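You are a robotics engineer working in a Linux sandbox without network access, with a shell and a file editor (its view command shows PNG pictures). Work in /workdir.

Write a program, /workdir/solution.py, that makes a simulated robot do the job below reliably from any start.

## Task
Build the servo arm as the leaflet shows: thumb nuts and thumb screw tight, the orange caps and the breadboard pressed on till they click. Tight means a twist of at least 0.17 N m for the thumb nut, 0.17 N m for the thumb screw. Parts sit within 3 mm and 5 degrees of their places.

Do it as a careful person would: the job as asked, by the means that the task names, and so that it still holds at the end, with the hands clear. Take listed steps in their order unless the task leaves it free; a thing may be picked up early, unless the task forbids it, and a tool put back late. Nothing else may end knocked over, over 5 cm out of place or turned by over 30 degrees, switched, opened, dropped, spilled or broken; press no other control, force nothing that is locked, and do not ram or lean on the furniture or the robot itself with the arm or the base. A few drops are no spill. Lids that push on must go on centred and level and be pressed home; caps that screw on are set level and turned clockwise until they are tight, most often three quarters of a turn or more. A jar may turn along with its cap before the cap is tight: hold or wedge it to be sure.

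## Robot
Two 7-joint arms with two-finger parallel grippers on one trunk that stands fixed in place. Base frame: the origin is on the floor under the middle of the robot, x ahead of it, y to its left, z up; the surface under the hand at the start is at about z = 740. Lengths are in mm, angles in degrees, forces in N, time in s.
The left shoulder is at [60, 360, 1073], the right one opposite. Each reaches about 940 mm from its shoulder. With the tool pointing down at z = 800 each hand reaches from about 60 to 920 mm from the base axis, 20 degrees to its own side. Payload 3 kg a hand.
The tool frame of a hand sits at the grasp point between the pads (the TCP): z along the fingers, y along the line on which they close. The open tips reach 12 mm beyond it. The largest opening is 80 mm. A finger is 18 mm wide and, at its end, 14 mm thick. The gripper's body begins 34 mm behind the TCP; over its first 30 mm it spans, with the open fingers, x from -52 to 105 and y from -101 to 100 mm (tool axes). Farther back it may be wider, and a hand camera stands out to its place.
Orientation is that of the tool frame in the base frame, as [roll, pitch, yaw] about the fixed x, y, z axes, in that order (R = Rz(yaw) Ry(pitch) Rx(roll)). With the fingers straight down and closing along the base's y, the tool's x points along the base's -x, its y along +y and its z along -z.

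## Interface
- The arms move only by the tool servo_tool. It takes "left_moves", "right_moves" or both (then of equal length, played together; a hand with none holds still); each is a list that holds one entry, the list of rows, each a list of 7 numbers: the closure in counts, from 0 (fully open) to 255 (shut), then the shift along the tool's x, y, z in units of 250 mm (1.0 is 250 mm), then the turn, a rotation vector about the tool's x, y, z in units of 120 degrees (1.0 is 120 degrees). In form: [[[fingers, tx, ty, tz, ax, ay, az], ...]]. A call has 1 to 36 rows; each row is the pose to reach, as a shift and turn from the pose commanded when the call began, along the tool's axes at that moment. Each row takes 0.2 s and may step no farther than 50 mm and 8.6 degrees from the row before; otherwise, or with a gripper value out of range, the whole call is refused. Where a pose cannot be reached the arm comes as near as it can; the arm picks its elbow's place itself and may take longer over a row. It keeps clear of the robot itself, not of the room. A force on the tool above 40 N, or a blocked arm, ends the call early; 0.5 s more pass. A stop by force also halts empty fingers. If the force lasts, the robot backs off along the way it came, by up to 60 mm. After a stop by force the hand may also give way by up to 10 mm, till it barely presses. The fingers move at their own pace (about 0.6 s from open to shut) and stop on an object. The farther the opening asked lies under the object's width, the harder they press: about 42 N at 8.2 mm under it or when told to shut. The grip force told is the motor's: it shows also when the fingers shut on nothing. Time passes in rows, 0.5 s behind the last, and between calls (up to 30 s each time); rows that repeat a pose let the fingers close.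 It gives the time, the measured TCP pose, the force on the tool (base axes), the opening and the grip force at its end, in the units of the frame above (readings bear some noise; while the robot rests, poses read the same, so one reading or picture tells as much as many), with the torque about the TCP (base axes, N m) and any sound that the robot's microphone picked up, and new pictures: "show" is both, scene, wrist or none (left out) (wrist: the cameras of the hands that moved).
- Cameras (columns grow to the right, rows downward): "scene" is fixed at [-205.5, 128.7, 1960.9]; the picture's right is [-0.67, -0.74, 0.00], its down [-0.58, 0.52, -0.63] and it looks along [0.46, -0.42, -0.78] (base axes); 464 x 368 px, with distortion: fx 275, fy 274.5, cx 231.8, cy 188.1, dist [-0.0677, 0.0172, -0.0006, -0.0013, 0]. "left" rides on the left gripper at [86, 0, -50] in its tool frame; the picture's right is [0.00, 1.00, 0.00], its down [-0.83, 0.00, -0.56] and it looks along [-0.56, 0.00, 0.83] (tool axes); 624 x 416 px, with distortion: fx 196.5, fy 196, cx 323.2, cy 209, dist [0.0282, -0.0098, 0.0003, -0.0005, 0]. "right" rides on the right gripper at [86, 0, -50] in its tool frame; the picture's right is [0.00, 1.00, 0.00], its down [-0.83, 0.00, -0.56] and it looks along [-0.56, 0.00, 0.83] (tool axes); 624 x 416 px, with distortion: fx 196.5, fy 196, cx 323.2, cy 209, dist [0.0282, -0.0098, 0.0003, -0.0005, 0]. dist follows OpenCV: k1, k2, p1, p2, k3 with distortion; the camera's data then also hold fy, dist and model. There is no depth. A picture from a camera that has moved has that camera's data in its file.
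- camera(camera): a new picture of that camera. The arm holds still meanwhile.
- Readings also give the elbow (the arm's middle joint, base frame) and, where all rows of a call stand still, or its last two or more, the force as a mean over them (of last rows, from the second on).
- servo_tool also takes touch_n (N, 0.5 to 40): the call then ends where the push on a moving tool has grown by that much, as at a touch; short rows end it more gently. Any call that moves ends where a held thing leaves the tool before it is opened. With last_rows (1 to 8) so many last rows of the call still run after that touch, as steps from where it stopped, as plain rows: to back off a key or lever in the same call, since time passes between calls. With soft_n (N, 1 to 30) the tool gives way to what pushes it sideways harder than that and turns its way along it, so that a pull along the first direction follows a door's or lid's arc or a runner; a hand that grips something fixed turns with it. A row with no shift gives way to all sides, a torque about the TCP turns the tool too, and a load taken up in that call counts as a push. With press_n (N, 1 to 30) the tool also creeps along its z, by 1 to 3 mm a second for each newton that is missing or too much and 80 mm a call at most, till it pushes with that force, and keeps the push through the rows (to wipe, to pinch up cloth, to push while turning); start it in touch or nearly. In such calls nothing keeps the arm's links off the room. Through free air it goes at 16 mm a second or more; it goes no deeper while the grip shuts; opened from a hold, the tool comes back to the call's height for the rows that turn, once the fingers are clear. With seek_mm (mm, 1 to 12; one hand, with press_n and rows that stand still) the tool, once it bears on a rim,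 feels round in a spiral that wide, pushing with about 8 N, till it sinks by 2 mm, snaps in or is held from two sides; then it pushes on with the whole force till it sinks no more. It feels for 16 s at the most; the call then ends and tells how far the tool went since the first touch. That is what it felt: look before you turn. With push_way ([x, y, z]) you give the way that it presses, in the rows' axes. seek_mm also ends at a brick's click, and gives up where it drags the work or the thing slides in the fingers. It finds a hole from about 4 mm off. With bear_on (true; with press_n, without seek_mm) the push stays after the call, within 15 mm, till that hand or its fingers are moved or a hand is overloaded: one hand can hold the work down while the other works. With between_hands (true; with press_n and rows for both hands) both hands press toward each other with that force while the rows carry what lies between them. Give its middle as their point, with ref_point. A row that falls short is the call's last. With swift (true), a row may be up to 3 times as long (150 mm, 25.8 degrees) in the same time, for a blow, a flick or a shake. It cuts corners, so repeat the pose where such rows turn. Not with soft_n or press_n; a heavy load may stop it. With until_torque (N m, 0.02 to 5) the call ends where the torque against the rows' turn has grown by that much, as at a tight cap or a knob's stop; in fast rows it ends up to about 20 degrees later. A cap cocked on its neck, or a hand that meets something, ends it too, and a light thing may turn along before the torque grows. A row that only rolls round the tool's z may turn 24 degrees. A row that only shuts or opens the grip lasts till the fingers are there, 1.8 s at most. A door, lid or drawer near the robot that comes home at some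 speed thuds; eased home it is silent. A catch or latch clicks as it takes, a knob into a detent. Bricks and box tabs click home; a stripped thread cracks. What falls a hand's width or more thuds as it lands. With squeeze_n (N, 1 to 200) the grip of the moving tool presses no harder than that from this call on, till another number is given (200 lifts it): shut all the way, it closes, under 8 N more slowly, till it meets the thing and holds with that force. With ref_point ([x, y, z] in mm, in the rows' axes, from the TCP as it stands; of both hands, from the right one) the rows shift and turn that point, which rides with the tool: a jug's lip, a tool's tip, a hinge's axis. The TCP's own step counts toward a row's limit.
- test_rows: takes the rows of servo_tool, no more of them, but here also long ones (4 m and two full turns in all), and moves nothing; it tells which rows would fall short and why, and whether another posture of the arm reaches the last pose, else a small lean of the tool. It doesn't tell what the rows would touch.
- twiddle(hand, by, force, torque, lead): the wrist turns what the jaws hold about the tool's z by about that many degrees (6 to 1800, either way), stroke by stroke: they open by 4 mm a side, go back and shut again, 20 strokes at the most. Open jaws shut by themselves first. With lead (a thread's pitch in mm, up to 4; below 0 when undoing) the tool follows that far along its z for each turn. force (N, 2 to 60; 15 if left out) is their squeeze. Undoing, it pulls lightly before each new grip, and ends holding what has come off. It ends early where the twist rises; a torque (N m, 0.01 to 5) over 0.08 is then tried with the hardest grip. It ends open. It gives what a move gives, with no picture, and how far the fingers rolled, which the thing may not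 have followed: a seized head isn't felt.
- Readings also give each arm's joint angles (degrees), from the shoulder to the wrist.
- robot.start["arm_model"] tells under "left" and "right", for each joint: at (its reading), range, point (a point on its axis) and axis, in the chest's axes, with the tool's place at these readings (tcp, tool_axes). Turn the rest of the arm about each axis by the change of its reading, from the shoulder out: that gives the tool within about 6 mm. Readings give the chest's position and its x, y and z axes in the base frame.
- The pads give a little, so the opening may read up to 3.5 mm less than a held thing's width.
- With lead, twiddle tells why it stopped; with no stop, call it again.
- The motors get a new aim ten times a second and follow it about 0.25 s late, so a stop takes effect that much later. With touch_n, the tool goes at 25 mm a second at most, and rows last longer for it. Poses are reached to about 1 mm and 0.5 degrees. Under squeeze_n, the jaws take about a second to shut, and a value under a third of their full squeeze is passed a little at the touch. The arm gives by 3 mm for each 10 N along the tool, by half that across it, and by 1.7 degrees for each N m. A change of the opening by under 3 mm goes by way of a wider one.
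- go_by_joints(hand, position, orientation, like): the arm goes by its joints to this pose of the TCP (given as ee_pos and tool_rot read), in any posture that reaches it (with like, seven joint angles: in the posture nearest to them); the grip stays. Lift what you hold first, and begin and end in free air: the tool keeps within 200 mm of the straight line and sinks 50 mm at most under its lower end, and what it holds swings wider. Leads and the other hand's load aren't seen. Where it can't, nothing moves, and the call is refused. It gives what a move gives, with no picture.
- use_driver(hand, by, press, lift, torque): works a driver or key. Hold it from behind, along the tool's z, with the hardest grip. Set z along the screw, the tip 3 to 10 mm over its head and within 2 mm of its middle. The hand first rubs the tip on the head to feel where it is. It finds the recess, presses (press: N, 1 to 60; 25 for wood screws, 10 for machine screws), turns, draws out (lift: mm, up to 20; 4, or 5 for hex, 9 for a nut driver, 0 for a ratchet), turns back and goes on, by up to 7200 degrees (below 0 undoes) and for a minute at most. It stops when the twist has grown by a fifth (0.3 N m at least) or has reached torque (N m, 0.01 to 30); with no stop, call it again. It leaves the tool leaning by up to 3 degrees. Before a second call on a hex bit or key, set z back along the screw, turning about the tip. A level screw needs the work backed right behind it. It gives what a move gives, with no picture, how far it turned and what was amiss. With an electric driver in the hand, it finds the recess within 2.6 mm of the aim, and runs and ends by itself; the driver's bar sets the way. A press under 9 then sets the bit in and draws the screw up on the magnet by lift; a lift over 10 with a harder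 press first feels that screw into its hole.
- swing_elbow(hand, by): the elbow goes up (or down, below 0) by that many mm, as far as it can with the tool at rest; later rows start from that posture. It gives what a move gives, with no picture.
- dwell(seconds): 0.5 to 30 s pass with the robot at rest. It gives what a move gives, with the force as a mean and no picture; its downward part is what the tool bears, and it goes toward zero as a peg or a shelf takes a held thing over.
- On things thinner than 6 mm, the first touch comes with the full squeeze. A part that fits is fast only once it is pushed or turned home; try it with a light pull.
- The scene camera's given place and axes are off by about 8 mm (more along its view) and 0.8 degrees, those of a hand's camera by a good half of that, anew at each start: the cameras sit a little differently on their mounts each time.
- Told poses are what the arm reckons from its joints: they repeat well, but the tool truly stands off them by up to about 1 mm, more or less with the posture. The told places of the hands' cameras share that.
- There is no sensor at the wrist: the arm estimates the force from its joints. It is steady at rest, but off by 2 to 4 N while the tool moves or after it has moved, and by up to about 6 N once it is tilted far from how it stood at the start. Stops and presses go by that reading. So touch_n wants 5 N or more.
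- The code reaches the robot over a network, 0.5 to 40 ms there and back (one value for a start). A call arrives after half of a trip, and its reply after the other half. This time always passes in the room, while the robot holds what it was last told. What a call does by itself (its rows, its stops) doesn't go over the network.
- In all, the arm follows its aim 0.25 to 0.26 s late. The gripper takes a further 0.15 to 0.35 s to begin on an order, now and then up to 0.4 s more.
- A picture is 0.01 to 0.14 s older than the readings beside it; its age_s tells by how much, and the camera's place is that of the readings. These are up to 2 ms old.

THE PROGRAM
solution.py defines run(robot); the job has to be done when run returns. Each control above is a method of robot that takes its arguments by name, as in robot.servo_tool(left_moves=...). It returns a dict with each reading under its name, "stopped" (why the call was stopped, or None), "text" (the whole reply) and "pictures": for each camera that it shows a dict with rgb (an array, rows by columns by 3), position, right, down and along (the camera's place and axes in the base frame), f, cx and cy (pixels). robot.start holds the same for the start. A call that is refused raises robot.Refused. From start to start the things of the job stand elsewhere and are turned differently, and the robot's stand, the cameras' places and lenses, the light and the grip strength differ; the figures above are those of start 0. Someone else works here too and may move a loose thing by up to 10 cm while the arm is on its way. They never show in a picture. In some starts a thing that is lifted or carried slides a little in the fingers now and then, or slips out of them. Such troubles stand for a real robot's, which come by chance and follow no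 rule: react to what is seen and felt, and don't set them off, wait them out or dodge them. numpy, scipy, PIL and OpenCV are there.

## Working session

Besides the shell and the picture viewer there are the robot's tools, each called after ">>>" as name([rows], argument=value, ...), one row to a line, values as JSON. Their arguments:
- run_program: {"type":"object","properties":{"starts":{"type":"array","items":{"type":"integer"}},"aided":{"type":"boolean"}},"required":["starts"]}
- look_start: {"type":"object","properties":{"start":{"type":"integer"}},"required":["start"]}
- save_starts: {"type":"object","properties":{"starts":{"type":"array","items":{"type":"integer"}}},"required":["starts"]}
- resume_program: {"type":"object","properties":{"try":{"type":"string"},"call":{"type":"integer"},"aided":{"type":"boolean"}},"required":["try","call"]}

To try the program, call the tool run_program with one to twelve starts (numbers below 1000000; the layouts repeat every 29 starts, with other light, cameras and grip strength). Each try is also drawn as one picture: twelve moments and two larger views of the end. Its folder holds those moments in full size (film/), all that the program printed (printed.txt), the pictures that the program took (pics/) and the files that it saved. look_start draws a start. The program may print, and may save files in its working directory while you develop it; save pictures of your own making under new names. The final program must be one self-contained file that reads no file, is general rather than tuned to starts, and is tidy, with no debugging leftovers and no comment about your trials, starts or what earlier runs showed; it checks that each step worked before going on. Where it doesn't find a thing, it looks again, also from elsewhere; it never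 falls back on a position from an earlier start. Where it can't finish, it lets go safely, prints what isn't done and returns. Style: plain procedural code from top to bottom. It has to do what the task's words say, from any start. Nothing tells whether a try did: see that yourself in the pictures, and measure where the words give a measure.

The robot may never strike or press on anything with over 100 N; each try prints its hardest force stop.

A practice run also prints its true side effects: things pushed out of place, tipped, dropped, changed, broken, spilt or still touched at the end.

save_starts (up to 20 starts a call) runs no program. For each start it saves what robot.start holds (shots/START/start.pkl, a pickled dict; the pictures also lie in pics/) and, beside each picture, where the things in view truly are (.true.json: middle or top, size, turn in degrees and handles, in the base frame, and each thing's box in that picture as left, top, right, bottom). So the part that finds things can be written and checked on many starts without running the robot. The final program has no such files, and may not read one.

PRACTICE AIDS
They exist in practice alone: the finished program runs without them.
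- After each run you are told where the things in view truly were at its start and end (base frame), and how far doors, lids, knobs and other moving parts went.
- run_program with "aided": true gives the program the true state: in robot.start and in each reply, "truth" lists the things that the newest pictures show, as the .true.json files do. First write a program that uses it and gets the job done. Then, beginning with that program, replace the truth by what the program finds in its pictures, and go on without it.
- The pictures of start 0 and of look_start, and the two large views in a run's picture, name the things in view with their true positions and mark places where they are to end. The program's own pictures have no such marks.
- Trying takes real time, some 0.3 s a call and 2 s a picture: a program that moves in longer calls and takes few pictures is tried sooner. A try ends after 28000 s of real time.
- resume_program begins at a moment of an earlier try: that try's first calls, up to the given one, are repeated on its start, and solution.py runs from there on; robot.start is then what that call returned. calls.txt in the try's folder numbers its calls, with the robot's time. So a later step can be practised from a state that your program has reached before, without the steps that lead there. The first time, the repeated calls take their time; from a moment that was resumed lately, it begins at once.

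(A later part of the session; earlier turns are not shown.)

```bash
cd /workdir; cat dev/src/60_plan.py dev/src/70_work.py; cat dev/hs.py dev/go.sh dev/mk.sh
```

```text
# ------------------------------------------------------------------ choosing grasps

def clearance(place, opening, points):
    """The room between points and a hand that comes down to a pose with its fingers this far apart."""
    x, y, z = carry(inv(place), points).T
    thickness = np.clip(14 + 0.75 * (z - 3), 14, 27)
    finger = np.maximum.reduce([abs(x) - 9.5, opening / 2 - abs(y), abs(y) - opening / 2 - thickness, 4 * (-TIP - z)])
    body = np.maximum.reduce([abs(x) - 32, abs(y) - 103, 34 - z])
    camera = np.maximum.reduce([x - 56, -118 - x, abs(y) - 22, 37 - z])
    return min(finger.min(), body.min(), camera.min())


def strain(hand, place, opening, points):
    """How awkward a pose is for a hand: nothing if it is easy, infinite if it is no good."""
    spare, turn = reach_to_spare(hand, place), abs(wrist_turn(hand, place))
    far_side = carry(place, np.array([(-118, 0, 40), (0, 110, 40), (0, -110, 40)]))[:, 0].max()
    if spare < 2 or turn > 156 or far_side > mat['kit'][..., 0].max() + 75:
        return np.inf
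    room = clearance(place, opening, points)
    if room < 1:
        return np.inf
    return max(0, 20 - spare) ** 2 / 40 + max(0, 7 - room) ** 2 / 3 + (turn / 110) ** 2


def grips(part):
    """The ways to hold a part, as its pose in the hand and a cost for the hand's lean."""
    x, y, tip, turn, _ = GRASPS[part['kind']]
    turns = np.arange(0, 360, 15) - yaw_of(part['pose']) if turn is None else (turn, turn + 180)
    leans = (0,) if part['kind'] in SCREWED + PRESSED else (0, -5, 5, -10, 10)
    for turn, lean in itertools.product(turns, leans):
        yield inv(pose(x, y, tip + TIP + 0.15 * abs(lean), turn, lean)), abs(lean) / 3


def opening_for(part):
    return GRASPS[part['kind']][4] + (5.5 if 'finger' in part['kind'] else 8)


def best_carry(part, goal, hands=HANDS, points=None):
    """The easiest way for one hand to take a part to a goal, as (cost, hand, grip, goal), or None."""
    if points is None:
        points = standing_points([other for other in parts if other is not part])
    period = SYMMETRY.get(part['kind'], 360)
    spins = np.arange(0, 360, period) if period else np.arange(0, 360, 15) + yaw_of(part['pose']) - yaw_of(goal)
    goals = [goal @ pose(yaw=spin) for spin in spins]
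    known = {}

    def cost_at(hand, place):
        key = hand, (np.round(place, 2) + 0).tobytes()
        if key not in known:
            known[key] = strain(hand, place, opening_for(part), points)
        return known[key]

    best = None
    for hand, (grip, cost) in itertools.product(hands, grips(part)):
        taking = part['pose'] @ inv(grip)
        cost += cost_at(hand, taking)
        for end in goals if cost < (best[0] if best else np.inf) else ():
            giving = end @ inv(grip)
            total = cost + cost_at(hand, giving) + abs(wrist_turn(hand, giving) - wrist_turn(hand, taking)) / 150
            if total < (best[0] if best else np.inf):
                best = total, hand, grip, end
    return best


def seat(step, host):
    """Where the leaflet wants a step's part. The boom goes along the base, whatever play its horn has."""
    place = host['pose']
    if step['kind'] == 'boom':
        place = pose(*place[:3, 3], yaw_of(built['base']['pose']))
    return place @ pose(*step['place'])


def outlook(steps):
    """The parts of these steps as they will stand, each on the one before."""
    hosts, coming = dict(built), []
    for step in steps:
        hosts[step['kind']] = dict(kind=step['kind'], pose=seat(step, hosts[step['host']]), state='built')
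        coming.append(hosts[step['kind']])
    return coming


def free_spots(part, points):
    """Places on the mat with room round them for a part, the nearest first."""
    x, y, width, height = cv2.boundingRect(mat['kit'])
    spots = [spot for spot in grid(np.arange(x, x + width, 15), np.arange(y, y + height, 15))
             if cv2.pointPolygonTest(mat['kit'], tuple(spot), True) > 12]
    nearby = KDTree(points[:, :2])
    for spot in sorted(spots, key=lambda spot: norm(spot - part['pose'][:2, 3])):
        place = pose(*spot, mat['height'], yaw_of(built['base']['pose']))
        if nearby.query(carry(place, TOPS[part['kind']])[:, :2])[0].min() > 22:
            yield place


def best_stopover(part, goal, coming=()):
    """The easiest way to a free spot from which a part gets to its goal even once the coming parts are on."""
    others = [other for other in parts if other is not part]
    later = standing_points(others + list(coming))
    best = None
    for place in free_spots(part, later):
        onward = best_carry(dict(part, pose=place), goal, points=later)
        first = onward and best_carry(part, place)
        if first and (not best or first[0] + onward[0] < best[0]):
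            best = first[0] + onward[0], *first[1:]
            if best[0] < 8:
                break
    return best


# ------------------------------------------------------------------ taking and giving

def shut(hand):
    closure[hand] = 255
    servo(hand, [hand_pose(hand)] * 4)


def holds(hand, part):
    return -5 < reading[hand + '_gripper_width'] - GRASPS[part['kind']][4] < 2


def pick(part, hand, grip):
    """Looks at a part from just above it and takes hold of it."""
    take_over(hand)
    closure[hand] = 0
    travel(hand, raised(part['pose'] @ inv(grip), 50))
    look(hand, part)
    if (part['seen'] or 0) < 0.45:
        return False
    target = part['pose'] @ inv(grip)
    closure[hand] = int(255 * (1 - opening_for(part) / 80))
    move(hand, raised(target, 28), step=8, rest=2)
    if move(hand, raised(target, 3), step=5, touch_n=10):
        settle(hand, target, 0.4)
        shut(hand)
        if holds(hand, part):
            held = inv(hand_pose(hand)) @ part['pose']
            held[1, 3] = grip[1, 3]
            part.update(state='held', hand=hand, grip=held)
            return True
    set_fingers(hand, opening_for(part))
    move(hand, raised(hand_pose(hand), 50), step=15)
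    return False


def let_go(part, state, host=None):
    """Opens the hand that holds a part and lifts it clear."""
    hand = part['hand']
    part.update(state=state, pose=hand_pose(hand) @ part['grip'])
    if host:
        part['host'] = host
    set_fingers(hand, opening_for(part))
    move(hand, raised(hand_pose(hand), 40), step=8)


def level(place):
    return pose(*place[:3, 3], yaw_of(place))


def set_down(part, goal):
    hand = part['hand']
    travel(hand, raised(goal @ inv(part['grip']), 10))
    move(hand, raised(goal @ inv(part['grip']), -0.5), step=2, rest=1, touch_n=8)
    let_go(part, 'loose')
    part['pose'] = goal
    look(hand, part)


def bring_base_near():
    """Slides the bare base toward the robot, as far as there is room, so that both hands reach its middle."""
    base = built['base']
    for _ in range(3):
        others = standing_points([part for part in parts if part is not base])
        x, y, z = carry(inv(base['pose']), others).T
        room = (-y - 52)[(abs(x) < 170) & (y < 0)].min(initial=99)
        by = min(base['pose'][0, 3] - 766, room - 3, 30)
        if by < 2.5:
            return
        goal = base['pose'] @ pose(np.clip(base['pose'][1, 3] + 20, -12, 12), -by)
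        choice = best_carry(base, goal)
        if not choice:
            return
        _, hand, grip, _ = choice
        if pick(base, hand, grip):
            settle(hand, goal @ inv(base['grip']), 0.5)
            let_go(base, 'built')
            base['pose'] = goal
            look(hand, base)


def insert(part, step, spin):
    """Lines a held part up over its place and slides it on; where it bears on a rim, it feels for the way in."""
    hand, host, slide = part['hand'], built[step['host']], step['slide']

    def aim(height):
        return raised(seat(step, host) @ pose(yaw=spin) @ inv(part['grip']), height)

    def height():
        return hand_pose(hand)[2, 3] - aim(0)[2, 3]

    travel(hand, aim(slide + 30))
    look(hand, built['base'], part)
    for attempt in range(4):
        move(hand, aim(slide + 8), step=8)
        look(hand, built['base'], part)
        settle(hand, aim(slide + 2))
        move(hand, raised(hand_pose(hand), slide - 3 - height()), step=1.7, rest=1)
        if height() < slide - 1.7:
            move(hand, raised(hand_pose(hand), -1.5 - height()), step=5, touch_n=10)
        elif attempt:
            servo(hand, [hand_pose(hand)] * 2, press_n=8, seek_mm=3)
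        if height() < 1.5:
            return True
    return False


def carry_out(step):
    host = built[step['host']]
    for _ in range(6):
        options = [(best_carry(part, seat(step, host)), part) for part in parts
                   if part['kind'] == step['kind'] and part['state'] == 'loose']
        choice, part = min(options, key=lambda option: option[0][0] if option[0] else np.inf)
        if not choice:
            _, hand, grip, goal = best_stopover(part, seat(step, host))
            if pick(part, hand, grip):
                set_down(part, goal)
            continue
        _, hand, grip, goal = choice
        spin = yaw_of(goal) - yaw_of(seat(step, host))
        if pick(part, hand, grip):
            if not insert(part, step, spin):
                raise Trouble('cannot seat the ' + part['kind'])
            let_go(part, 'built', host)
            part['pose'] = seat(step, host)
            built[part['kind']] = part
            look(hand, built['base'])
            return
    raise Trouble('cannot get the ' + step['kind'])

"""dev harness: logging, overlays, checkpoints"""
import sys,os,time,glob; sys.path.insert(0,'/workdir/dev')
from dv import *
LAST=[0]; LOG=None; NCALL=[0]; NLOOK=[0]; TRUTH={}; VERB=[1]
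def log(*a):
    print(*a,file=LOG,flush=True)
def f1(v): return '['+' '.join(f'{x:.1f}' for x in v)+']'
def f2(v): return '['+' '.join(f'{x:.2f}' for x in v)+']'
class Wrap:
    def __init__(s,r): s.r=r; s.start=r.start; s.Refused=r.Refused
    def __getattr__(s,n):
        f=getattr(s.r,n)
        def g(**k):
            NCALL[0]+=1; r=f(**k); LAST[0]=r
            for t in r.get('truth') or []: TRUTH.setdefault(t['name'],[]).append(t)
            extra=[l for l in r['text'].split('\n') if not l.startswith(('time','left_','right_','chest','truth')) and 'joints allow a turn' not in l]
            if extra and n!='camera': log('    !',NCALL[0],n,' | '.join(extra).replace('the force on the tool changed by as much as was asked; the commanded pose now lies on the row\'s line, as far along as the tool got','TOUCH')[:500])
            return r
        return g
_servo=C.servo
def servo(hand,places,**o):
    t0=time.time(); ok=_servo(hand,places,**o); r=C.reading; e=hand_pose(hand)[:3,3]-places[-1][:3,3]; a=as_vector(inv(places[-1])@hand_pose(hand))[3:]
    if 'show' not in o: log(f"  {NCALL[0]} {sys._getframe(2).f_code.co_name[:9]:9s} {hand[0]} n{len(places)} {f1(places[-1][:3,3])} y{yaw_of(places[-1]):.0f} e{f1(e)} {norm(a):.1f} F{f1(r[hand+'_ft_force'])} Tz{r[hand+'_torque'][2]:.2f} w{r[hand+'_gripper_width']}/{r[hand+'_finger_force']} t{r['time']:.0f} {time.time()-t0:.1f}s",o or '')
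    return ok
C.servo=servo
_look=C.look
def look(hand,*sub,**k):
    b=C.built['base']; old={id(p):(p['grip'].copy() if p['state']=='held' else p['pose'].copy()) for p in C.parts}; mh=C.mat['height']
    pre=pickle.dumps((C.parts,C.built,C.mat,C.mounts,[[id(q) for q in C.parts].index(id(p)) for p in sub])); t0=time.time()
    pic=_look(hand,*sub,**k); NLOOK[0]+=1; o=[]
    for p in C.parts:
        if p.get('seen') is None: continue
        if p['state']=='held': o.append(f"HELD {p['kind']} {p['seen']:.2f} d{f1(as_vector(p['grip'])[:3]-as_vector(old[id(p)])[:3])} r{f1(as_vector(p['grip']@inv(old[id(p)]))[3:])}")
        elif any(p is q for q in sub): o.append(f"SUB {p['kind']} {p['seen']:.2f} d{f1(as_vector(inv(old[id(p)])@p['pose'])[[0,1,5]])}")
        elif p['state']=='built': o.append(f"{p['kind'][:5]}:{p['seen']*100:.0f}")
        elif p['seen']<.4: o.append(f"?{p['kind'][:5]}:{p['seen']*100:.0f}")
    o+=truth_err([p for p in C.parts if p['state']=='held' or any(p is q for q in sub)])
    log(f"  LOOK {NCALL[0]} dz{C.mat['height']-mh:.2f} mat{C.mat['height']:.1f}",'; '.join(o),f'{time.time()-t0:.1f}s')
    os.makedirs('ov',exist_ok=True); pickle.dump((pre,LAST[0]['pictures'][hand],{k:v for k,v in C.reading.items() if k!='pictures'},hand,C.parts,pic['place']),open(f'ov/{NCALL[0]}.pkl','wb'))
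    return pic
C.look=look
NAMES={'base':'arm base','mount':'servo mount','clamp':'servo clamp','cap':' cap','sleeve':'sleeve','horn':'horn','boom':'boom','cover':'cover'}
def truth_of(p,T=None):
    T=T if T is not None else (LAST[0].get('truth') or [])
    P=np.vstack([np.c_[q['outline'],np.full(len(q['outline']),z)] for q in SHAPES[p['kind']] for z in (q['low'],q['high'])]); c=carry(p['pose'],(P.min(0)+P.max(0))/2)
    c_=[t for t in T if NAMES.get(p['kind'],p['kind']) in t['name']]
    if not c_: return None
    t=min(c_,key=lambda t:norm(c-t['centre'])); per=SYMMETRY.get(p['kind'],360)
    return t,c-t['centre'],(wrap(yaw_of(p['pose'])-t['yaw'],min(per,180)) if per else 0)
def truth_err(ps):
    o=[]
    for p in ps:
        r=truth_of(p)
        if r: o.append(f"T-{p['kind'][:5]}{f1(r[1])}{r[2]:.0f}"+(f" tilt{r[0]['tilt']}" if r[0].get('tilt') else ''))
    return o
def key(r): return f"{r['time']:.0f}_{r['left_ee_pos'][0]:.0f}_{r['right_ee_pos'][0]:.0f}"
def ckpt(tag,**extra):
    d=os.path.basename(os.getcwd())
    pickle.dump((tag,NCALL[0],C.parts,C.built,C.mat,(C.mounts,),C.closure,extra),open(f'/workdir/dev/ckpt/{d}_{NCALL[0]}.pkl','wb'))
    log(f'=== {tag} call {NCALL[0]} t {C.reading["time"]:.0f} real {time.time()-T0[0]:.0f}')
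T0=[0]
def begin(robot,resume=None):
    global LOG
    LOG=open('log.txt','w'); C.robot=Wrap(robot); C.reading=robot.start; T0[0]=time.time()
    if resume:
        tag,NCALL[0],p,b,m,mo,cl,extra=pickle.load(open(f'/workdir/dev/ckpt/{resume[0]}_{resume[1]}.pkl','rb'))
        C.parts[:]=p; C.built.update(b); C.mat.update(m); C.mounts.update(mo[0]); C.closure.update(cl); return extra
def rel():
    b=C.built['base']['pose']; log('  REL base',f1(b[:3,3]),f'{yaw_of(b):.1f}','; '.join(f"{p['kind'][:6]} {f1(as_vector(inv(b)@p['pose'])[[0,1,2,5]])}" for p in C.parts if p['state']=='built' and p['kind']!='base'))
def grab(k):
    step=STEPS[k]; host=C.built[step['host']]
    options = [(best_carry(part, seat(step, host)), part) for part in parts if part['kind'] == step['kind'] and part['state'] == 'loose']
    (_,hand,grip,goal),part=min(options,key=lambda o:o[0][0] if o[0] else np.inf); spin = yaw_of(goal) - yaw_of(seat(step, host))
    assert C.pick(part,hand,grip)
    def aim(h): return raised(seat(step, host) @ pose(0,0, 0, spin) @ inv(part['grip']), h)
    slide=step['slide']; C.travel(hand,aim(slide+30)); C.look(hand,C.built['base'],part); C.move(hand,aim(slide+8),step=8); C.look(hand,C.built['base'],part); C.settle(hand,aim(slide+2))
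    return part,hand,aim,slide
def st(tag,hand,aim):
    r=C.reading; log(tag,NCALL[0],f2(as_vector(inv(aim(0))@hand_pose(hand))),'F',r[hand+'_ft_force'],'T',r[hand+'_torque'],'w',r[hand+'_gripper_width'],r[hand+'_finger_force'],'t',r['time'],f'real {time.time()-T0[0]:.0f}')
#!/bin/bash
# go.sh RUN CALL KEND : write a resume stub
bash /workdir/dev/mk.sh
cat > /workdir/solution.py <<EOF
import sys
sys.path.insert(0,'/workdir/dev')
from hs import *
def run(robot):
    k0=begin(robot,('$1',$2))['k']
    for k in range(k0,$3):
        C.carry_out(STEPS[k]); ckpt(STEPS[k]['kind'],k=k+1); rel()
EOF
#!/bin/bash
cat /workdir/dev/src/[0-9]*.py > /workdir/dev/core.py
```

View /workdir/start0/pics/000_scene.png

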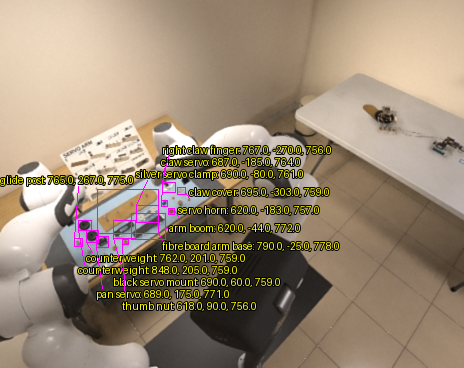

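```bash
cd /workdir; cat solution.py; tail -40 runs/019_start0/log.txt; cat dev/plantest.py; cat dev/ov.py | head -60; ls runs/016_start0 view; python -c "
import json;d=json.load(open('shots/0/pics/000_scene.true.json'))
for t in (d if isinstance(d,list) else d.get('things',d)): print(t)" | cut -c1-260
```

```text
import sys
sys.path.insert(0,'/workdir/dev')
from hs import *
def run(robot):
    begin(robot,('017_start0',252)); NCALL[0]=260
    hand='left'; part=held_by(hand); H0=hand_pose(hand); aim=lambda h: H0
    def ny():
        C.take_picture(hand); log('   TRUTH',[(t['yaw'],t['centre'][2]) for t in C.reading['truth'] if ('nut' in t['name'] or 'base' in t['name']) and t['centre'][0]>700],C.reading[hand+'_torque'])
    def roll(by,rate,sink=0,**o):
        n=int(np.ceil(abs(by)/rate)); h=hand_pose(hand)
        return C.servo(hand,[h]+[h@pose(z=-sink*(k+1)/n,yaw=-by*(k+1)/n) for k in range(n)],**o)
    for k in range(4):
        C.closure[hand]=255; roll(240,24,0.67); st('fwd',hand,aim)
        C.closure[hand]=int(255*(1-32/80)); roll(-240,24); st('back',hand,aim)
    ny()
    C.closure[hand]=255
    for k in range(14):
        roll(15,5); st('turn',hand,aim); ny()
    roll(-60,5); st('undo',hand,aim); ny()
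    for tq in (.1,.15,.2,.25,.3):
        roll(60,4,until_torque=tq); st(f'until {tq}',hand,aim); ny()
        roll(-30,5); st('undo',hand,aim); ny()
turn 296 [-0.48 0.06 -2.89 -0.38 0.06 -149.82] F [-1.6, 0.7, -1.5] T [0.07, -0.32, 0.42] w 23.5 41.9 t 532.3 real 260
   TRUTH [(-89.0, 778.0), (-119.0, 801.0)] [-0.09, -0.2, 0.18]
  298 run       l n13 [768.4 40.5 811.4] y-166 e[0.1 -0.1 0.2] 0.7 F[0.8 -1.7 0.1] Tz-0.07 w23.5/42.4 t536 17.3s 
undo 298 [-0.25 0.11 -2.70 -0.32 0.77 -90.63] F [0.8, -1.7, 0.1] T [0.46, -0.22, -0.07] w 23.5 42.4 t 536.2 real 283
   TRUTH [(-89.0, 778.0), (-62.0, 802.0)] [0.45, -0.2, -0.06]
    ! 300 servo_tool stopped in row 12 (left hand): the torque grew by the amount asked; the commanded pose is now the measured one
  300 run       l n16 [768.4 40.5 811.6] y134 e[0.0 0.0 -0.1] 21.5 F[-0.9 0.1 0.9] Tz-0.06 w23.5/42.2 t540 17.7s {'until_torque': 0.1}
until 0.1 300 [-0.38 0.03 -2.79 -0.17 0.19 -129.13] F [-0.9, 0.1, 0.9] T [-0.09, -0.39, -0.06] w 23.5 42.2 t 540.2 real 305
   TRUTH [(-89.0, 778.0), (-100.0, 801.0)] [-0.12, -0.23, 0.03]
  302 run       l n7 [768.4 40.5 811.5] y-175 e[0.0 0.0 0.1] 0.6 F[-1.1 0.4 -1.3] Tz-0.04 w23.5/42.2 t543 10.7s 
undo 302 [-0.38 0.04 -2.69 -0.44 0.75 -98.73] F [-1.1, 0.4, -1.3] T [0.13, -0.36, -0.04] w 23.5 42.2 t 542.8 real 321
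   TRUTH [(-89.0, 778.0), (-70.0, 802.0)] [0.23, -0.31, -0.06]
    ! 304 servo_tool stopped in row 12 (left hand): the torque grew by the amount asked; the commanded pose is now the measured one
  304 run       l n16 [768.4 40.5 811.6] y125 e[0.0 0.1 -0.1] 24.7 F[-0.3 -0.5 -0.9] Tz-0.03 w23.5/42.2 t547 17.7s {'until_torque': 0.15}
until 0.15 304 [-0.48 0.06 -2.79 0.02 0.19 -134.13] F [-0.3, -0.5, -0.9] T [-0.2, -0.18, -0.03] w 23.5 42.2 t 546.7 real 344
   TRUTH [(-89.0, 778.0), (-105.0, 801.0)] [0.09, -0.17, 0.02]
  306 run       l n7 [768.4 40.6 811.5] y-180 e[0.0 -0.1 0.0] 0.6 F[1.0 -0.4 -0.7] Tz0.01 w23.5/42.4 t550 11.3s 
undo 306 [-0.38 0.03 -2.79 -0.29 0.73 -103.83] F [1.0, -0.4, -0.7] T [0.43, -0.22, 0.01] w 23.5 42.4 t 549.5 real 361
   TRUTH [(-89.0, 778.0), (-75.0, 802.0)] [0.37, -0.21, 0.04]
    ! 308 servo_tool stopped in row 11 (left hand): the torque grew by the amount asked; the commanded pose is now the measured one
  308 run       l n16 [768.3 40.5 811.5] y120 e[0.0 0.1 -0.1] 22.5 F[0.0 -0.9 -0.5] Tz-0.10 w23.5/42.0 t553 15.8s {'until_torque': 0.2}
until 0.2 308 [-0.50 -0.04 -2.89 -0.22 0.20 -141.32] F [0.0, -0.9, -0.5] T [-0.06, -0.1, -0.1] w 23.5 42.0 t 553.2 real 381
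   TRUTH [(-89.0, 778.0), (-111.0, 801.0)] [0.3, -0.18, -0.03]
  310 run       l n7 [768.3 40.6 811.4] y173 e[-0.1 -0.1 0.1] 0.6 F[-0.8 0.6 -1.3] Tz0.09 w23.5/42.0 t556 10.6s 
undo 310 [-0.43 -0.16 -2.79 -0.16 0.88 -111.03] F [-0.8, 0.6, -1.3] T [0.3, -0.22, 0.09] w 23.5 42.0 t 555.9 real 396
   TRUTH [(-89.0, 778.0), (-81.0, 801.0)] [0.3, -0.27, 0.09]
    ! 312 servo_tool stopped in row 13 (left hand): the torque grew by the amount asked; the commanded pose is now the measured one
  312 run       l n16 [768.2 40.5 811.5] y113 e[-0.1 0.3 -0.2] 15.0 F[-0.2 -0.7 -1.6] Tz-0.15 w23.5/41.9 t561 21.7s {'until_torque': 0.25}
until 0.25 312 [-0.75 -0.19 -2.98 0.15 0.18 -156.01] F [-0.2, -0.7, -1.6] T [0.13, -0.17, -0.15] w 23.5 41.9 t 560.8 real 423
   TRUTH [(-90.0, 778.0), (-124.0, 801.0)] [-0.03, -0.1, -0.03]
  314 run       l n7 [768.1 40.8 811.3] y158 e[-0.2 -0.1 0.0] 0.8 F[-0.7 1.1 -0.7] Tz-0.18 w23.5/42.2 t563 11.6s 
undo 314 [-0.70 -0.40 -2.97 -0.17 0.87 -125.83] F [-0.7, 1.1, -0.7] T [0.3, -0.28, -0.18] w 23.5 42.2 t 563.4 real 440
   TRUTH [(-90.0, 778.0), (-98.0, 801.0)] [0.25, -0.31, -0.08]
    ! 316 servo_tool stopped in row 7 (left hand): the torque grew by the amount asked; the commanded pose is now the measured one
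  316 run       l n16 [767.9 40.7 811.3] y98 e[0.2 0.1 0.0] 40.2 F[0.4 0.3 -0.4] Tz-0.18 w23.5/42.1 t567 15.3s {'until_torque': 0.3}
until 0.3 316 [-0.75 -0.19 -2.98 0.10 -0.03 -145.52] F [0.4, 0.3, -0.4] T [0.17, -0.13, -0.18] w 23.5 42.1 t 567.0 real 460
   TRUTH [(-90.0, 778.0), (-116.0, 801.0)] [0.21, -0.18, -0.24]
  318 run       l n7 [768.1 40.8 811.3] y169 e[-0.1 -0.1 0.0] 0.5 F[-1.8 -0.2 -0.6] Tz-0.09 w23.5/42.7 t570 10.4s 
undo 318 [-0.68 -0.31 -2.98 -0.30 0.49 -115.33] F [-1.8, -0.2, -0.6] T [0.17, -0.41, -0.09] w 23.5 42.7 t 569.6 real 475
   TRUTH [(-90.0, 778.0), (-86.0, 801.0)] [0.19, -0.39, -0.07]
import sys,time; sys.path.insert(0,'/workdir/dev')
from dv import *
def show(tag,part,ch):
    if not ch: print(tag,part['kind'],'NONE'); return
    c,h,g,goal=ch; pts=standing_points([o for o in C.parts if o is not part]); o=[]
    for pl in (part['pose']@inv(g),goal@inv(g)): o.append(f"({pl[0,3]:.0f},{pl[1,3]:.0f}) yaw {yaw_of(pl):.0f} spare {reach_to_spare(h,pl):.0f} room {clearance(pl,opening_for(part),pts):.1f}")
    print(f"{tag} {part['kind']:18s}{c:5.1f} {h:5s} lean {np.degrees(np.arcsin(-inv(g)[2,0])):.0f}",' -> '.join(o),f'{time.time()-t0:.1f}s')
for s in map(int,sys.argv[1:]):
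    p,b,m,mo=pickle.load(open(f'/tmp/sv{s}.pkl','rb')); C.parts[:]=p; C.built.clear(); C.built.update(b); C.mat.update(m); base=b['base']
    x,y,z=carry(inv(base['pose']),standing_points([q for q in p if q is not base])).T
    room=(-y-52)[(abs(x)<170)&(y<0)].min(); by=min(base['pose'][0,3]-766,room-3,30); t0=time.time()
    goal=base['pose']@pose(y=-by); show(f'room {room:.1f}',base,best_carry(base,goal)); base['pose']=goal
    for k,step in enumerate(STEPS):
        if step['kind']=='boom':
            for n in range(k+1,len(STEPS)):
                com=outlook(STEPS[k:n+1])
                for part in [q for q in p if q['kind']==STEPS[n]['kind'] and q['state']=='loose']:
                    t0=time.time(); ch=best_carry(part,com[-1]['pose'],points=standing_points([o for o in p if o is not part]+com[:-1]))
                    if not ch or ch[0]>12:
                        print('   hard',part['kind'],ch and ch[0]); ch=best_stopover(part,com[-1]['pose'],com[:-1]); show('   aside',part,ch)
                        if ch: part['pose']=ch[3]
        for tr in range(2):
            t0=time.time(); g=seat(step,C.built[step['host']])
            ch,part=min(((best_carry(q,g),q) for q in p if q['kind']==step['kind'] and q['state']=='loose'),key=lambda o:o[0][0] if o[0] else np.inf)
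            if ch: break
            ch=best_stopover(part,g); show('   relay',part,ch)
            if ch: part['pose']=ch[3]
        show(k,part,ch); part.update(pose=g,state='built'); C.built[part['kind']]=part
import sys,glob; sys.path.insert(0,'/workdir/dev')
from dv import *
def one(run,n,s=3,box=(190,130,450,330),dots=True):
    pre,pic,rd,hand,parts,place=pickle.load(open(f'/workdir/runs/{run}/ov/{n}.pkl','rb')); C.reading=rd; C.mounts=pickle.loads(pre)[3]
    p=prepare(pic,hand,place); S=[sighting(p,q['kind'],q['pose'],[],[o for o in parts if o is not q],230) for q in parts] if dots else []
    im=overlay(p,S,{},s,box,1.15).copy(); cv2.putText(im,str(n),(5,20),0,.7,(255,255,0),2); return im
if __name__=='__main__':
    run=sys.argv[1]; a=sys.argv[2:]; dots='-n' not in a; wide='-w' in a; zoom='-z' in a; a=[x for x in a if x[0]!='-']
    kw=dict(s=2,box=(120,60,520,340)) if wide else dict(s=5,box=(245,185,400,315)) if zoom else {}
    I=[one(run,n,dots=dots,**kw) for n in a]; I+=[I[0]*0]*(len(I)%2)
    save('m.png',np.vstack([np.hstack(I[k:k+2]) for k in range(0,len(I),2)]))
runs/016_start0:
calls.txt
film
film.png
log.txt
ov
pics
printed.txt
solution.py

view:
leaf0.png
leaf1.png
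leaf2.png
left.png
m.png
right.png
s0.png
s1.png
s2.png
s3.png
s4.png
scene.png
{'name': 'fibreboard arm base', 'centre': [790.0, -25.0, 778.0], 'size': [330.0, 104.0, 58.0], 'yaw': -90.0, 'tilt': 0, 'foot_top_z': [749.0, 807.0], 'box': [97, 189, 158, 233]}
{'name': 'counterweight', 'centre': [762.0, 201.0, 759.0], 'size': [56.0, 56.0, 20.0], 'yaw': -90.0, 'tilt': 0, 'foot_top_z': [749.0, 769.0], 'box': [86, 230, 98, 242]}
{'name': 'spacer sleeve', 'centre': [620.0, 197.0, 761.0], 'size': [16.0, 15.0, 24.0], 'yaw': -90.0, 'tilt': 0, 'foot_top_z': [749.0, 773.0]}
{'name': 'counterweight', 'centre': [848.0, 205.0, 759.0], 'size': [56.0, 56.0, 20.0], 'yaw': -90.0, 'tilt': 0, 'foot_top_z': [749.0, 769.0], 'box': [78, 220, 91, 230]}
{'name': 'spacer sleeve', 'centre': [688.0, 250.0, 761.0], 'size': [16.0, 15.0, 24.0], 'yaw': -90.0, 'tilt': 0, 'foot_top_z': [749.0, 773.0]}
{'name': 'black servo mount', 'centre': [690.0, 60.0, 759.0], 'size': [108.0, 36.0, 5.0], 'yaw': -90.0, 'tilt': 0, 'foot_top_z': [757.0, 762.0], 'box': [113, 220, 135, 238]}
{'name': 'pan servo', 'centre': [689.0, 175.0, 771.0], 'size': [54.0, 20.0, 44.0], 'yaw': -98.0, 'tilt': 0, 'foot_top_z': [749.0, 793.0], 'box': [96, 236, 108, 247]}
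{'name': 'silver servo clamp', 'centre': [690.0, -80.0, 761.0], 'size': [108.0, 36.0, 8.0], 'yaw': -90.0, 'tilt': 0, 'foot_top_z': [757.0, 765.0], 'box': [136, 205, 158, 222]}
{'name': 'glide post', 'centre': [765.0, 267.0, 775.0], 'size': [16.0, 16.0, 53.0], 'yaw': -90.0, 'tilt': 0, 'foot_top_z': [749.0, 802.0], 'box': [74, 238, 82, 246]}
{'name': 'servo horn', 'centre': [620.0, -183.0, 757.0], 'size': [32.0, 32.0, 17.0], 'yaw': -70.0, 'tilt': 0, 'foot_top_z': [749.0, 766.0], 'box': [168, 208, 174, 214]}
{'name': 'arm boom', 'centre': [620.0, -44.0, 772.0], 'size': [174.0, 44.0, 30.0], 'yaw': -90.0, 'tilt': 0, 'foot_top_z': [757.0, 787.0], 'box': [131, 213, 165, 239]}
{'name': 'claw servo', 'centre': [687.0, -185.0, 764.0], 'size': [32.0, 12.0, 30.0], 'yaw': -80.0, 'tilt': 0, 'foot_top_z': [749.0, 778.0], 'box': [161, 200, 167, 206]}
{'name': 'left claw finger', 'centre': [828.0, -270.0, 756.0], 'size': [92.0, 23.0, 14.0], 'yaw': -90.0, 'tilt': 0, 'foot_top_z': [749.0, 763.0]}
{'name': 'right claw finger', 'centre': [767.0, -270.0, 756.0], 'size': [92.0, 23.0, 14.0], 'yaw': -90.0, 'tilt': 0, 'foot_top_z': [749.0, 763.0], 'box': [162, 182, 175, 192]}
{'name': 'claw cover', 'centre': [695.0, -303.0, 759.0], 'size': [24.0, 46.0, 4.0], 'yaw': -90.0, 'tilt': 0, 'foot_top_z': [757.0, 761.0], 'box': [177, 187, 185, 194]}
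{'name': 'thumb nut', 'centre': [618.0, 90.0, 756.0], 'size': [25.0, 25.0, 14.0], 'yaw': -90.0, 'tilt': 0, 'foot_top_z': [749.0, 763.0], 'box': [122, 239, 128, 244]}
```

View /workdir/view/leaf1.png

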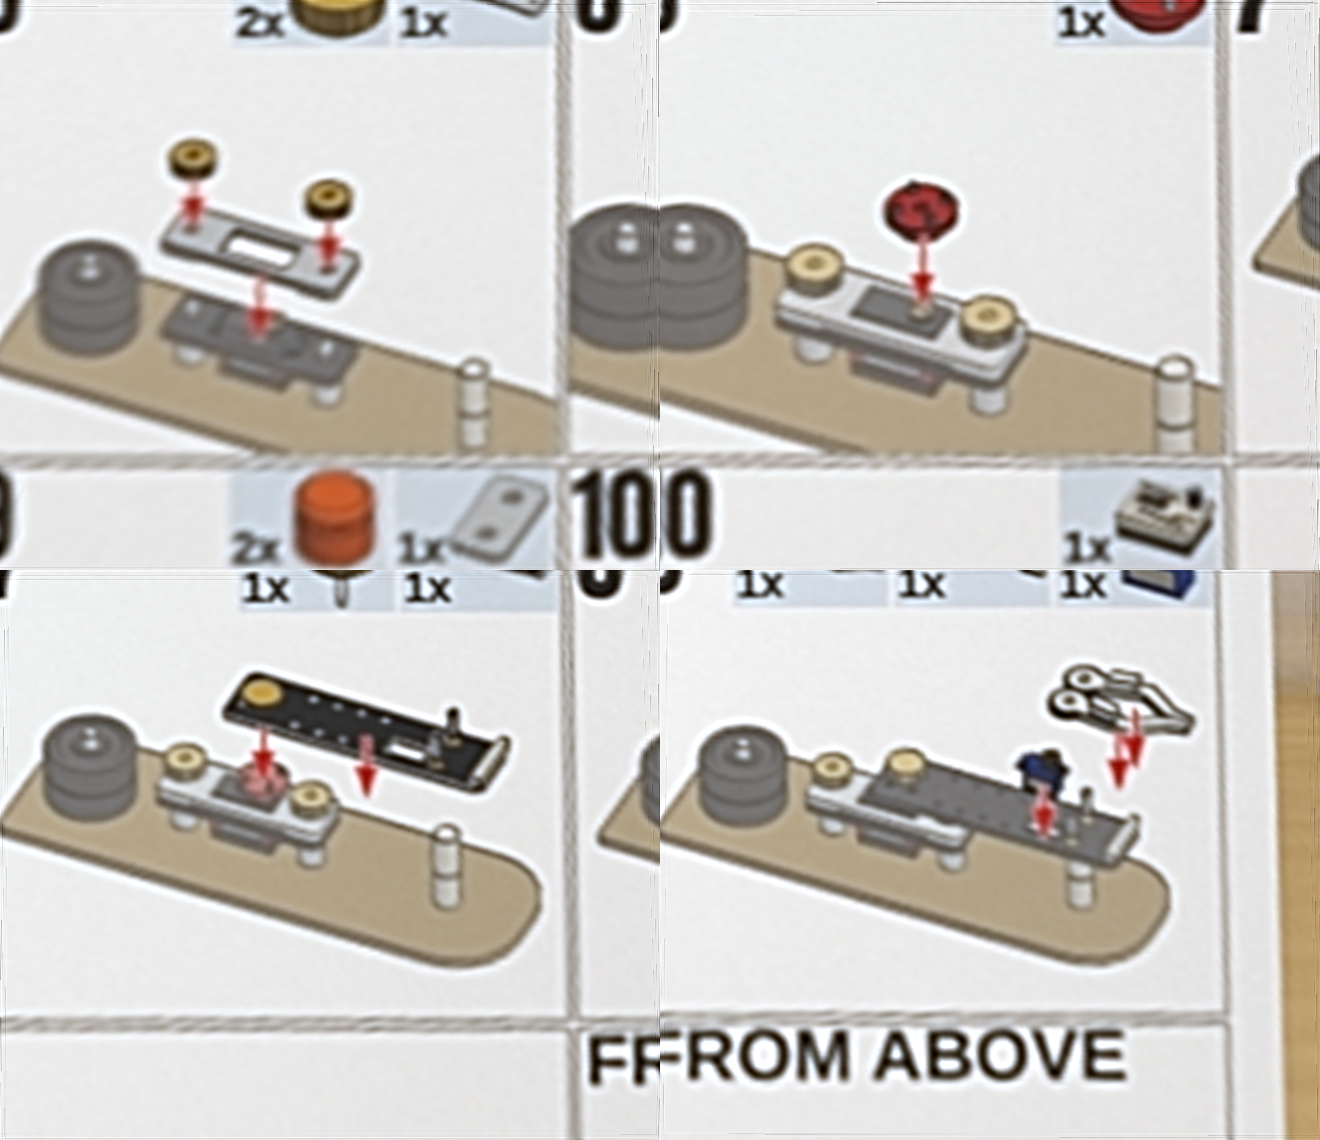

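```bash
cd /workdir; tail -60 runs/016_start0/log.txt | cut -c1-260; tail -30 runs/016_start0/printed.txt | cut -c1-300; cat dev/dv.py
```

```text
  183 move      l n3 [769.7 -0.5 824.9] y-90 e[0.3 -0.2 0.4] 0.3 F[-1.4 0.7 -0.9] Tz0.05 w34.8/42.1 t286 1.7s 
  LOOK 184 dz0.03 mat749.4 SUB base 0.97 d[0.0 0.1 0.0]; HELD mount 0.81 d[0.2 0.0 -0.1] r[0.0 0.0 -0.0]; count:90; sleev:73; T-base[-0.2 0.3 -0.0]0; T-mount[-0.1 -0.2 -0.2]-0 2.0s
  185 move      l n2 [769.9 -0.3 819.1] y-90 e[0.1 0.2 0.0] 0.4 F[-0.7 -0.4 -0.3] Tz-0.07 w34.8/41.9 t288 1.4s 
  186 move      l n4 [770.0 -0.1 814.1] y-90 e[-0.5 0.3 -0.2] 0.0 F[-0.4 -0.5 -0.7] Tz0.09 w34.8/41.8 t290 1.4s 
  187 move      l n4 [769.5 0.2 795.6] y-90 e[-0.1 0.3 1.6] 0.1 F[-0.8 -0.6 1.4] Tz0.23 w34.8/42.5 t291 3.5s {'touch_n': 10}
  188 let_go    l n3 [769.4 0.5 797.2] y-90 e[-0.1 0.0 -1.3] 0.0 F[-0.8 0.4 -1.2] Tz0.18 w43.8/0.0 t293 2.4s 
  189 move      l n6 [769.3 0.5 835.9] y-90 e[0.1 0.2 -0.4] 0.1 F[-0.8 -0.8 -1.6] Tz-0.11 w43.8/0.2 t294 1.7s 
  LOOK 190 dz0.21 mat749.6 SUB base 0.92 d[-0.4 -0.1 0.0]; mount:88; count:85; T-base[-0.3 0.7 0.2]0 1.9s
=== mount call 190 t 295 real 449
  REL base [769.7 -20.3 749.2] -89.9 mount [-20.2 -0.3 33.0 -0.0]; counte [-124.6 0.7 29.1 -0.0]; counte [-124.7 -0.5 9.0 -0.0]; glide  [112.1 0.2 9.0 -0.0]; sleeve [22.1 0.4 9.0 0.0]; sleeve [-61.6 0.2 9.0 -0.0]
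  191 move      l n1 [769.4 0.5 838.8] y-90 e[0.0 -0.2 -0.0] 0.1 F[-0.2 0.6 -1.7] Tz-0.15 w79.6/0.0 t296 1.3s 
  192 move      l n5 [689.5 175.0 838.8] y-98 e[-0.3 0.6 0.4] 0.2 F[0.0 -0.6 -0.6] Tz-0.07 w79.6/0.1 t298 1.1s 
  LOOK 193 dz-0.18 mat749.5 base:63; count:77; count:79; SUB pan servo 0.85 d[0.2 -0.1 0.0]; T-pan s[0.3 -0.1 0.5]0 1.5s
  194 move      l n5 [689.3 174.9 816.7] y-98 e[-0.3 0.4 0.5] 0.2 F[-0.5 0.0 -2.2] Tz-0.01 w27.5/0.1 t301 2.7s 
  195 move      l n6 [689.3 174.9 791.7] y-98 e[-0.4 -0.6 -0.6] 0.2 F[0.0 -0.3 -0.5] Tz0.03 w27.5/0.1 t303 1.6s {'touch_n': 10}
  196 move      l n2 [689.3 174.9 788.7] y-98 e[0.6 0.1 0.4] 0.2 F[0.0 -0.3 -1.1] Tz0.04 w27.5/0.0 t304 0.8s 
  197 pick      l n1 [689.5 174.9 788.8] y-98 e[0.5 -0.1 0.4] 0.4 F[-0.1 0.5 -0.8] Tz0.03 w27.5/0.1 t304 0.7s 
  198 pick      l n1 [689.5 174.9 788.8] y-98 e[-0.1 0.5 -0.5] 0.2 F[-0.4 -0.4 -1.6] Tz-0.01 w27.5/0.1 t305 0.7s 
  199 pick      l n1 [689.3 175.0 788.5] y-98 e[-0.2 -0.6 0.4] 0.2 F[0.1 0.4 -1.4] Tz-0.08 w27.5/0.1 t306 1.1s 
  200 pick      l n1 [689.3 174.7 788.7] y-98 e[-0.1 -0.4 0.1] 0.1 F[-0.5 0.7 -0.3] Tz-0.05 w27.5/0.1 t306 0.7s 
  201 pick      l n4 [689.2 174.3 788.8] y-98 e[0.6 0.7 -0.1] 0.0 F[-0.7 -1.0 0.3] Tz0.00 w19.1/42.4 t308 2.2s 
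  202 move      l n4 [689.8 175.0 864.3] y-98 e[-1.1 0.3 0.0] 0.0 F[-1.5 -0.5 -2.3] Tz-0.09 w19.1/42.6 t310 1.5s 
  203 move      l n7 [769.4 -0.3 864.3] y-90 e[0.2 0.1 0.3] 0.4 F[-1.1 -0.7 -1.3] Tz-0.11 w19.1/42.1 t312 2.3s 
  204 move      l n1 [769.4 -0.3 856.2] y-90 e[0.3 -0.3 -0.2] 0.4 F[-0.9 0.1 -1.8] Tz0.00 w19.1/41.8 t313 0.9s 
  LOOK 205 dz-0.08 mat749.4 SUB base 0.96 d[0.0 0.2 -0.0]; mount:88; count:85; HELD pan servo 0.63 d[0.0 -0.0 0.1] r[-0.1 0.1 -0.0]; T-base[-0.2 0.3 -0.1]0; T-pan s[0.6 0.5 0.0]-0 2.1s
  206 move      l n3 [769.5 -0.0 834.1] y-90 e[0.5 0.3 0.2] 0.3 F[-1.1 -0.3 -1.2] Tz-0.05 w19.1/42.0 t315 2.0s 
  LOOK 207 dz-0.03 mat749.3 SUB base 0.96 d[0.1 -0.2 0.0]; mount:82; count:81; HELD pan servo 0.52 d[0.1 -0.0 -0.0] r[0.0 -0.1 0.0]; T-base[-0.3 0.2 -0.1]0; T-pan s[0.3 0.0 -0.2]-0 2.2s
  208 move      l n2 [769.3 0.0 828.0] y-90 e[0.3 1.0 0.1] 0.4 F[-0.4 0.2 -0.9] Tz-0.07 w19.1/41.6 t317 1.6s 
  209 insert    l n1 [769.4 0.3 828.1] y-90 e[-0.4 -0.9 0.5] 0.3 F[-0.7 0.6 -1.8] Tz-0.06 w19.1/42.0 t317 0.9s 
  210 insert    l n1 [769.2 -0.2 828.2] y-90 e[0.3 0.4 -0.4] 0.1 F[-0.7 -0.2 -1.9] Tz-0.01 w19.1/42.1 t318 1.0s 
  211 move      l n4 [769.5 0.2 823.0] y-90 e[0.0 -0.1 -0.3] 0.0 F[-0.9 -0.2 -1.3] Tz0.13 w19.1/41.7 t319 1.8s 
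  212 move      l n5 [769.5 0.1 798.5] y-90 e[-0.1 0.2 2.0] 0.1 F[-0.7 -0.2 2.0] Tz0.05 w19.1/42.2 t321 1.9s {'touch_n': 10}
  213 let_go    l n3 [769.4 0.3 800.5] y-90 e[-0.1 0.0 -1.6] 0.1 F[-0.9 -0.5 0.3] Tz0.09 w27.3/0.1 t322 6.4s 
  214 move      l n6 [769.3 0.3 838.9] y-90 e[0.2 0.5 0.1] 0.1 F[0.2 -0.5 -1.4] Tz-0.04 w27.3/0.0 t324 3.6s 
  LOOK 215 dz0.07 mat749.4 SUB base 0.94 d[-0.2 -0.1 -0.0]; mount:88; count:83; pan s:70; T-base[-0.4 0.4 -0.0]0 1.8s
=== pan servo call 215 t 325 real 494
  REL base [769.6 -20.6 749.0] -90.0 mount [-20.5 -0.3 32.9 -0.1]; counte [-124.6 0.8 29.1 -0.0]; counte [-124.6 -0.5 9.0 -0.0]; pan se [-20.6 -0.1 11.9 -0.2]; glide  [112.1 0.2 9.0 -0.0]; sleeve [22.1 0.4 9.0 0.0]; sleeve [-61.6 0.2 9.0 -0.0]
  216 move      l n6 [769.4 0.7 939.4] y-90 e[0.3 -0.3 0.7] 0.1 F[-0.4 -1.0 -1.9] Tz-0.13 w27.3/0.1 t327 2.3s 
  217 move      l n12 [560.0 430.0 939.4] y0 e[-1.8 -0.5 0.6] 0.2 F[-0.1 0.2 -1.1] Tz-0.04 w27.3/0.0 t330 2.6s 
  218 move      r n12 [690.1 -79.3 898.8] y90 e[0.4 -2.4 1.6] 0.3 F[-0.2 -1.1 -0.7] Tz0.04 w80.1/0.1 t334 3.1s 
  219 move      r n4 [690.1 -79.3 822.2] y90 e[-0.5 0.6 -0.1] 0.2 F[-0.1 -0.6 -1.3] Tz0.05 w80.1/0.1 t336 1.4s 
  LOOK 220 dz0.22 mat749.6 base:79; SUB clamp 0.96 d[-0.2 0.6 -0.1]; mount:73; pan s:67; glide:85; sleev:64; T-clamp[-0.5 0.4 0.6]-0 1.6s
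  221 move      r n5 [689.5 -79.6 800.4] y90 e[-0.2 0.4 -0.4] 0.2 F[-1.4 0.5 -0.4] Tz-0.02 w44.0/0.1 t338 1.2s 
  222 move      r n5 [689.5 -79.6 775.4] y90 e[-0.6 0.3 -0.2] 0.2 F[0.1 -1.7 0.7] Tz0.11 w44.0/0.1 t340 1.6s {'touch_n': 10}
  223 move      r n2 [689.5 -79.6 772.4] y90 e[0.0 -0.0 0.0] 0.4 F[-0.4 0.0 0.1] Tz0.10 w44.0/0.1 t341 1.4s 
  224 pick      r n4 [689.5 -79.6 772.4] y90 e[0.2 -0.1 0.0] 0.1 F[-0.6 0.2 0.0] Tz0.05 w34.8/41.6 t342 1.6s 
  225 move      r n4 [689.7 -79.7 846.9] y90 e[-0.4 0.1 0.1] 0.1 F[0.1 0.1 -1.8] Tz-0.08 w34.8/41.9 t344 1.5s 
  226 move      r n4 [769.6 0.2 846.9] y90 e[0.7 0.3 -0.2] 0.1 F[-1.1 -0.4 0.2] Tz-0.10 w34.8/42.0 t345 1.4s 
  LOOK 227 dz0.02 mat749.7 SUB base 0.95 d[0.5 -0.2 0.0]; HELD clamp 0.83 d[-0.1 -0.0 -0.5] r[0.3 0.2 -0.0]; mount:72; T-base[-0.5 0.9 0.2]0; T-clamp[-0.6 0.5 -0.0]-0 1.8s
  228 move      r n3 [769.4 -0.2 825.4] y90 e[0.0 0.2 0.6] 0.2 F[-0.2 0.2 0.8] Tz0.01 w34.8/41.8 t347 1.9s 
  LOOK 229 dz0.27 mat749.9 SUB base 0.92 d[-0.3 -0.2 -0.0]; HELD clamp 0.82 d[0.0 0.0 -0.2] r[0.2 -0.2 0.0]; mount:70; count:78; T-base[-0.7 1.2 0.5]0; T-clamp[-0.4 1.1 0.4]-0 1.9s
  230 move      r n2 [769.2 0.1 819.9] y90 e[0.2 -0.3 -1.2] 0.1 F[-0.6 -0.2 0.3] Tz0.09 w34.8/41.9 t349 1.5s 
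  231 insert    r n1 [769.2 0.0 819.5] y90 e[0.1 -0.0 0.1] 0.1 F[-0.9 -1.2 -0.1] Tz0.06 w34.8/41.8 t350 1.0s 
  232 move      r n4 [769.3 0.0 814.9] y90 e[-0.5 0.0 0.5] 0.1 F[-1.0 -0.7 -0.3] Tz0.08 w34.8/42.1 t351 1.7s 
  233 move      r n3 [768.8 0.0 801.4] y90 e[0.2 0.0 1.1] 0.0 F[-1.1 -0.6 2.6] Tz0.04 w34.8/41.8 t352 2.9s {'touch_n': 10}
  234 let_go    r n3 [769.0 0.0 802.5] y90 e[0.1 0.0 -1.0] 0.5 F[0.3 -0.1 -0.4] Tz-0.02 w43.8/0.0 t354 3.6s 
  235 move      r n6 [769.1 0.0 841.5] y90 e[-1.0 0.0 -0.1] 0.0 F[0.4 -0.7 -1.0] Tz-0.02 w43.8/0.1 t356 1.4s 
  LOOK 236 dz-0.28 mat749.6 SUB base 0.90 d[0.3 -0.1 0.0]; clamp:93; mount:53; count:69; count:50; pan s:79; T-base[-0.8 1.0 0.2]0 1.9s
=== clamp call 236 t 356 real 533
  REL base [769.2 -20.0 749.2] -90.0 clamp [-20.0 0.1 38.0 -0.1]; mount [-20.7 -0.3 33.0 -0.1]; counte [-124.5 0.8 29.1 -0.0]; counte [-124.6 -0.5 9.0 -0.0]; pan se [-20.7 -0.1 11.9 -0.1]; glide  [112.2 0.4 9.0 -0.0]; sleeve [22.2 0.4 9.0 0.0]; sleeve [-61.6 0
import sys; sys.path.insert(0,'/workdir/dev')
import core as C, numpy as np, cv2, pickle
from core import *
np.set_printoptions(precision=2,suppress=True,linewidth=200)
FLIP=np.diag([-1.,1,-1,1])
def load_survey(s,run='009'):
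    S=pickle.load(open(f'/workdir/runs/{run}_start{s}/shots.pkl','rb')); C.reading={'left_gripper_width':80,'right_gripper_width':80}; C.mounts={}; P=[]; T={}
    for p in S:
        H=np.eye(4); H[:3,:3]=p['R']; H[:3,3]=p['tcp']; H=H@FLIP
        cam=np.eye(4); cam[:3,:3]=np.array([p['right'],p['down'],p['along']]).T; cam[:3,3]=p['position']
        C.mounts.setdefault(p['cam'],inv(H)@cam); q=prepare(p,p['cam'],H); q['tag']=p['tag']; P.append(q)
        for t in p['truth'] or []: T[(t['name'],round(t['centre'][0]/20),round(t['centre'][1]/20))]=t
    return P,list(T.values())
def overlay(pic,sights,shifts,s=3,crop=None,gain=1.0):
    im=cv2.resize(np.clip(255*(pic['image']/255*gain)**0.75,0,255).astype(np.uint8),None,fx=s,fy=s,interpolation=cv2.INTER_CUBIC)
    for seen in sights:
        if seen['picture'] is not pic or len(seen['points'])<5: continue
        _,px,n,_=outline_in_picture(seen,shifts); d,st=nearest_edges(pic,px,n,1.5)
        for p,dd,ss in zip(px,d,st): cv2.circle(im,(int((p.real+.5)*s),int((p.imag+.5)*s)),1,(0,255,0) if abs(dd)<.8 and ss>4 else (255,0,0),-1)
    if crop: x0,y0,x1,y1=crop; im=im[y0*s:y1*s,x0*s:x1*s]
    return im[::-1,::-1]
def save(n,im): cv2.imwrite('/workdir/view/'+n,np.ascontiguousarray(im[:,:,::-1]))
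```

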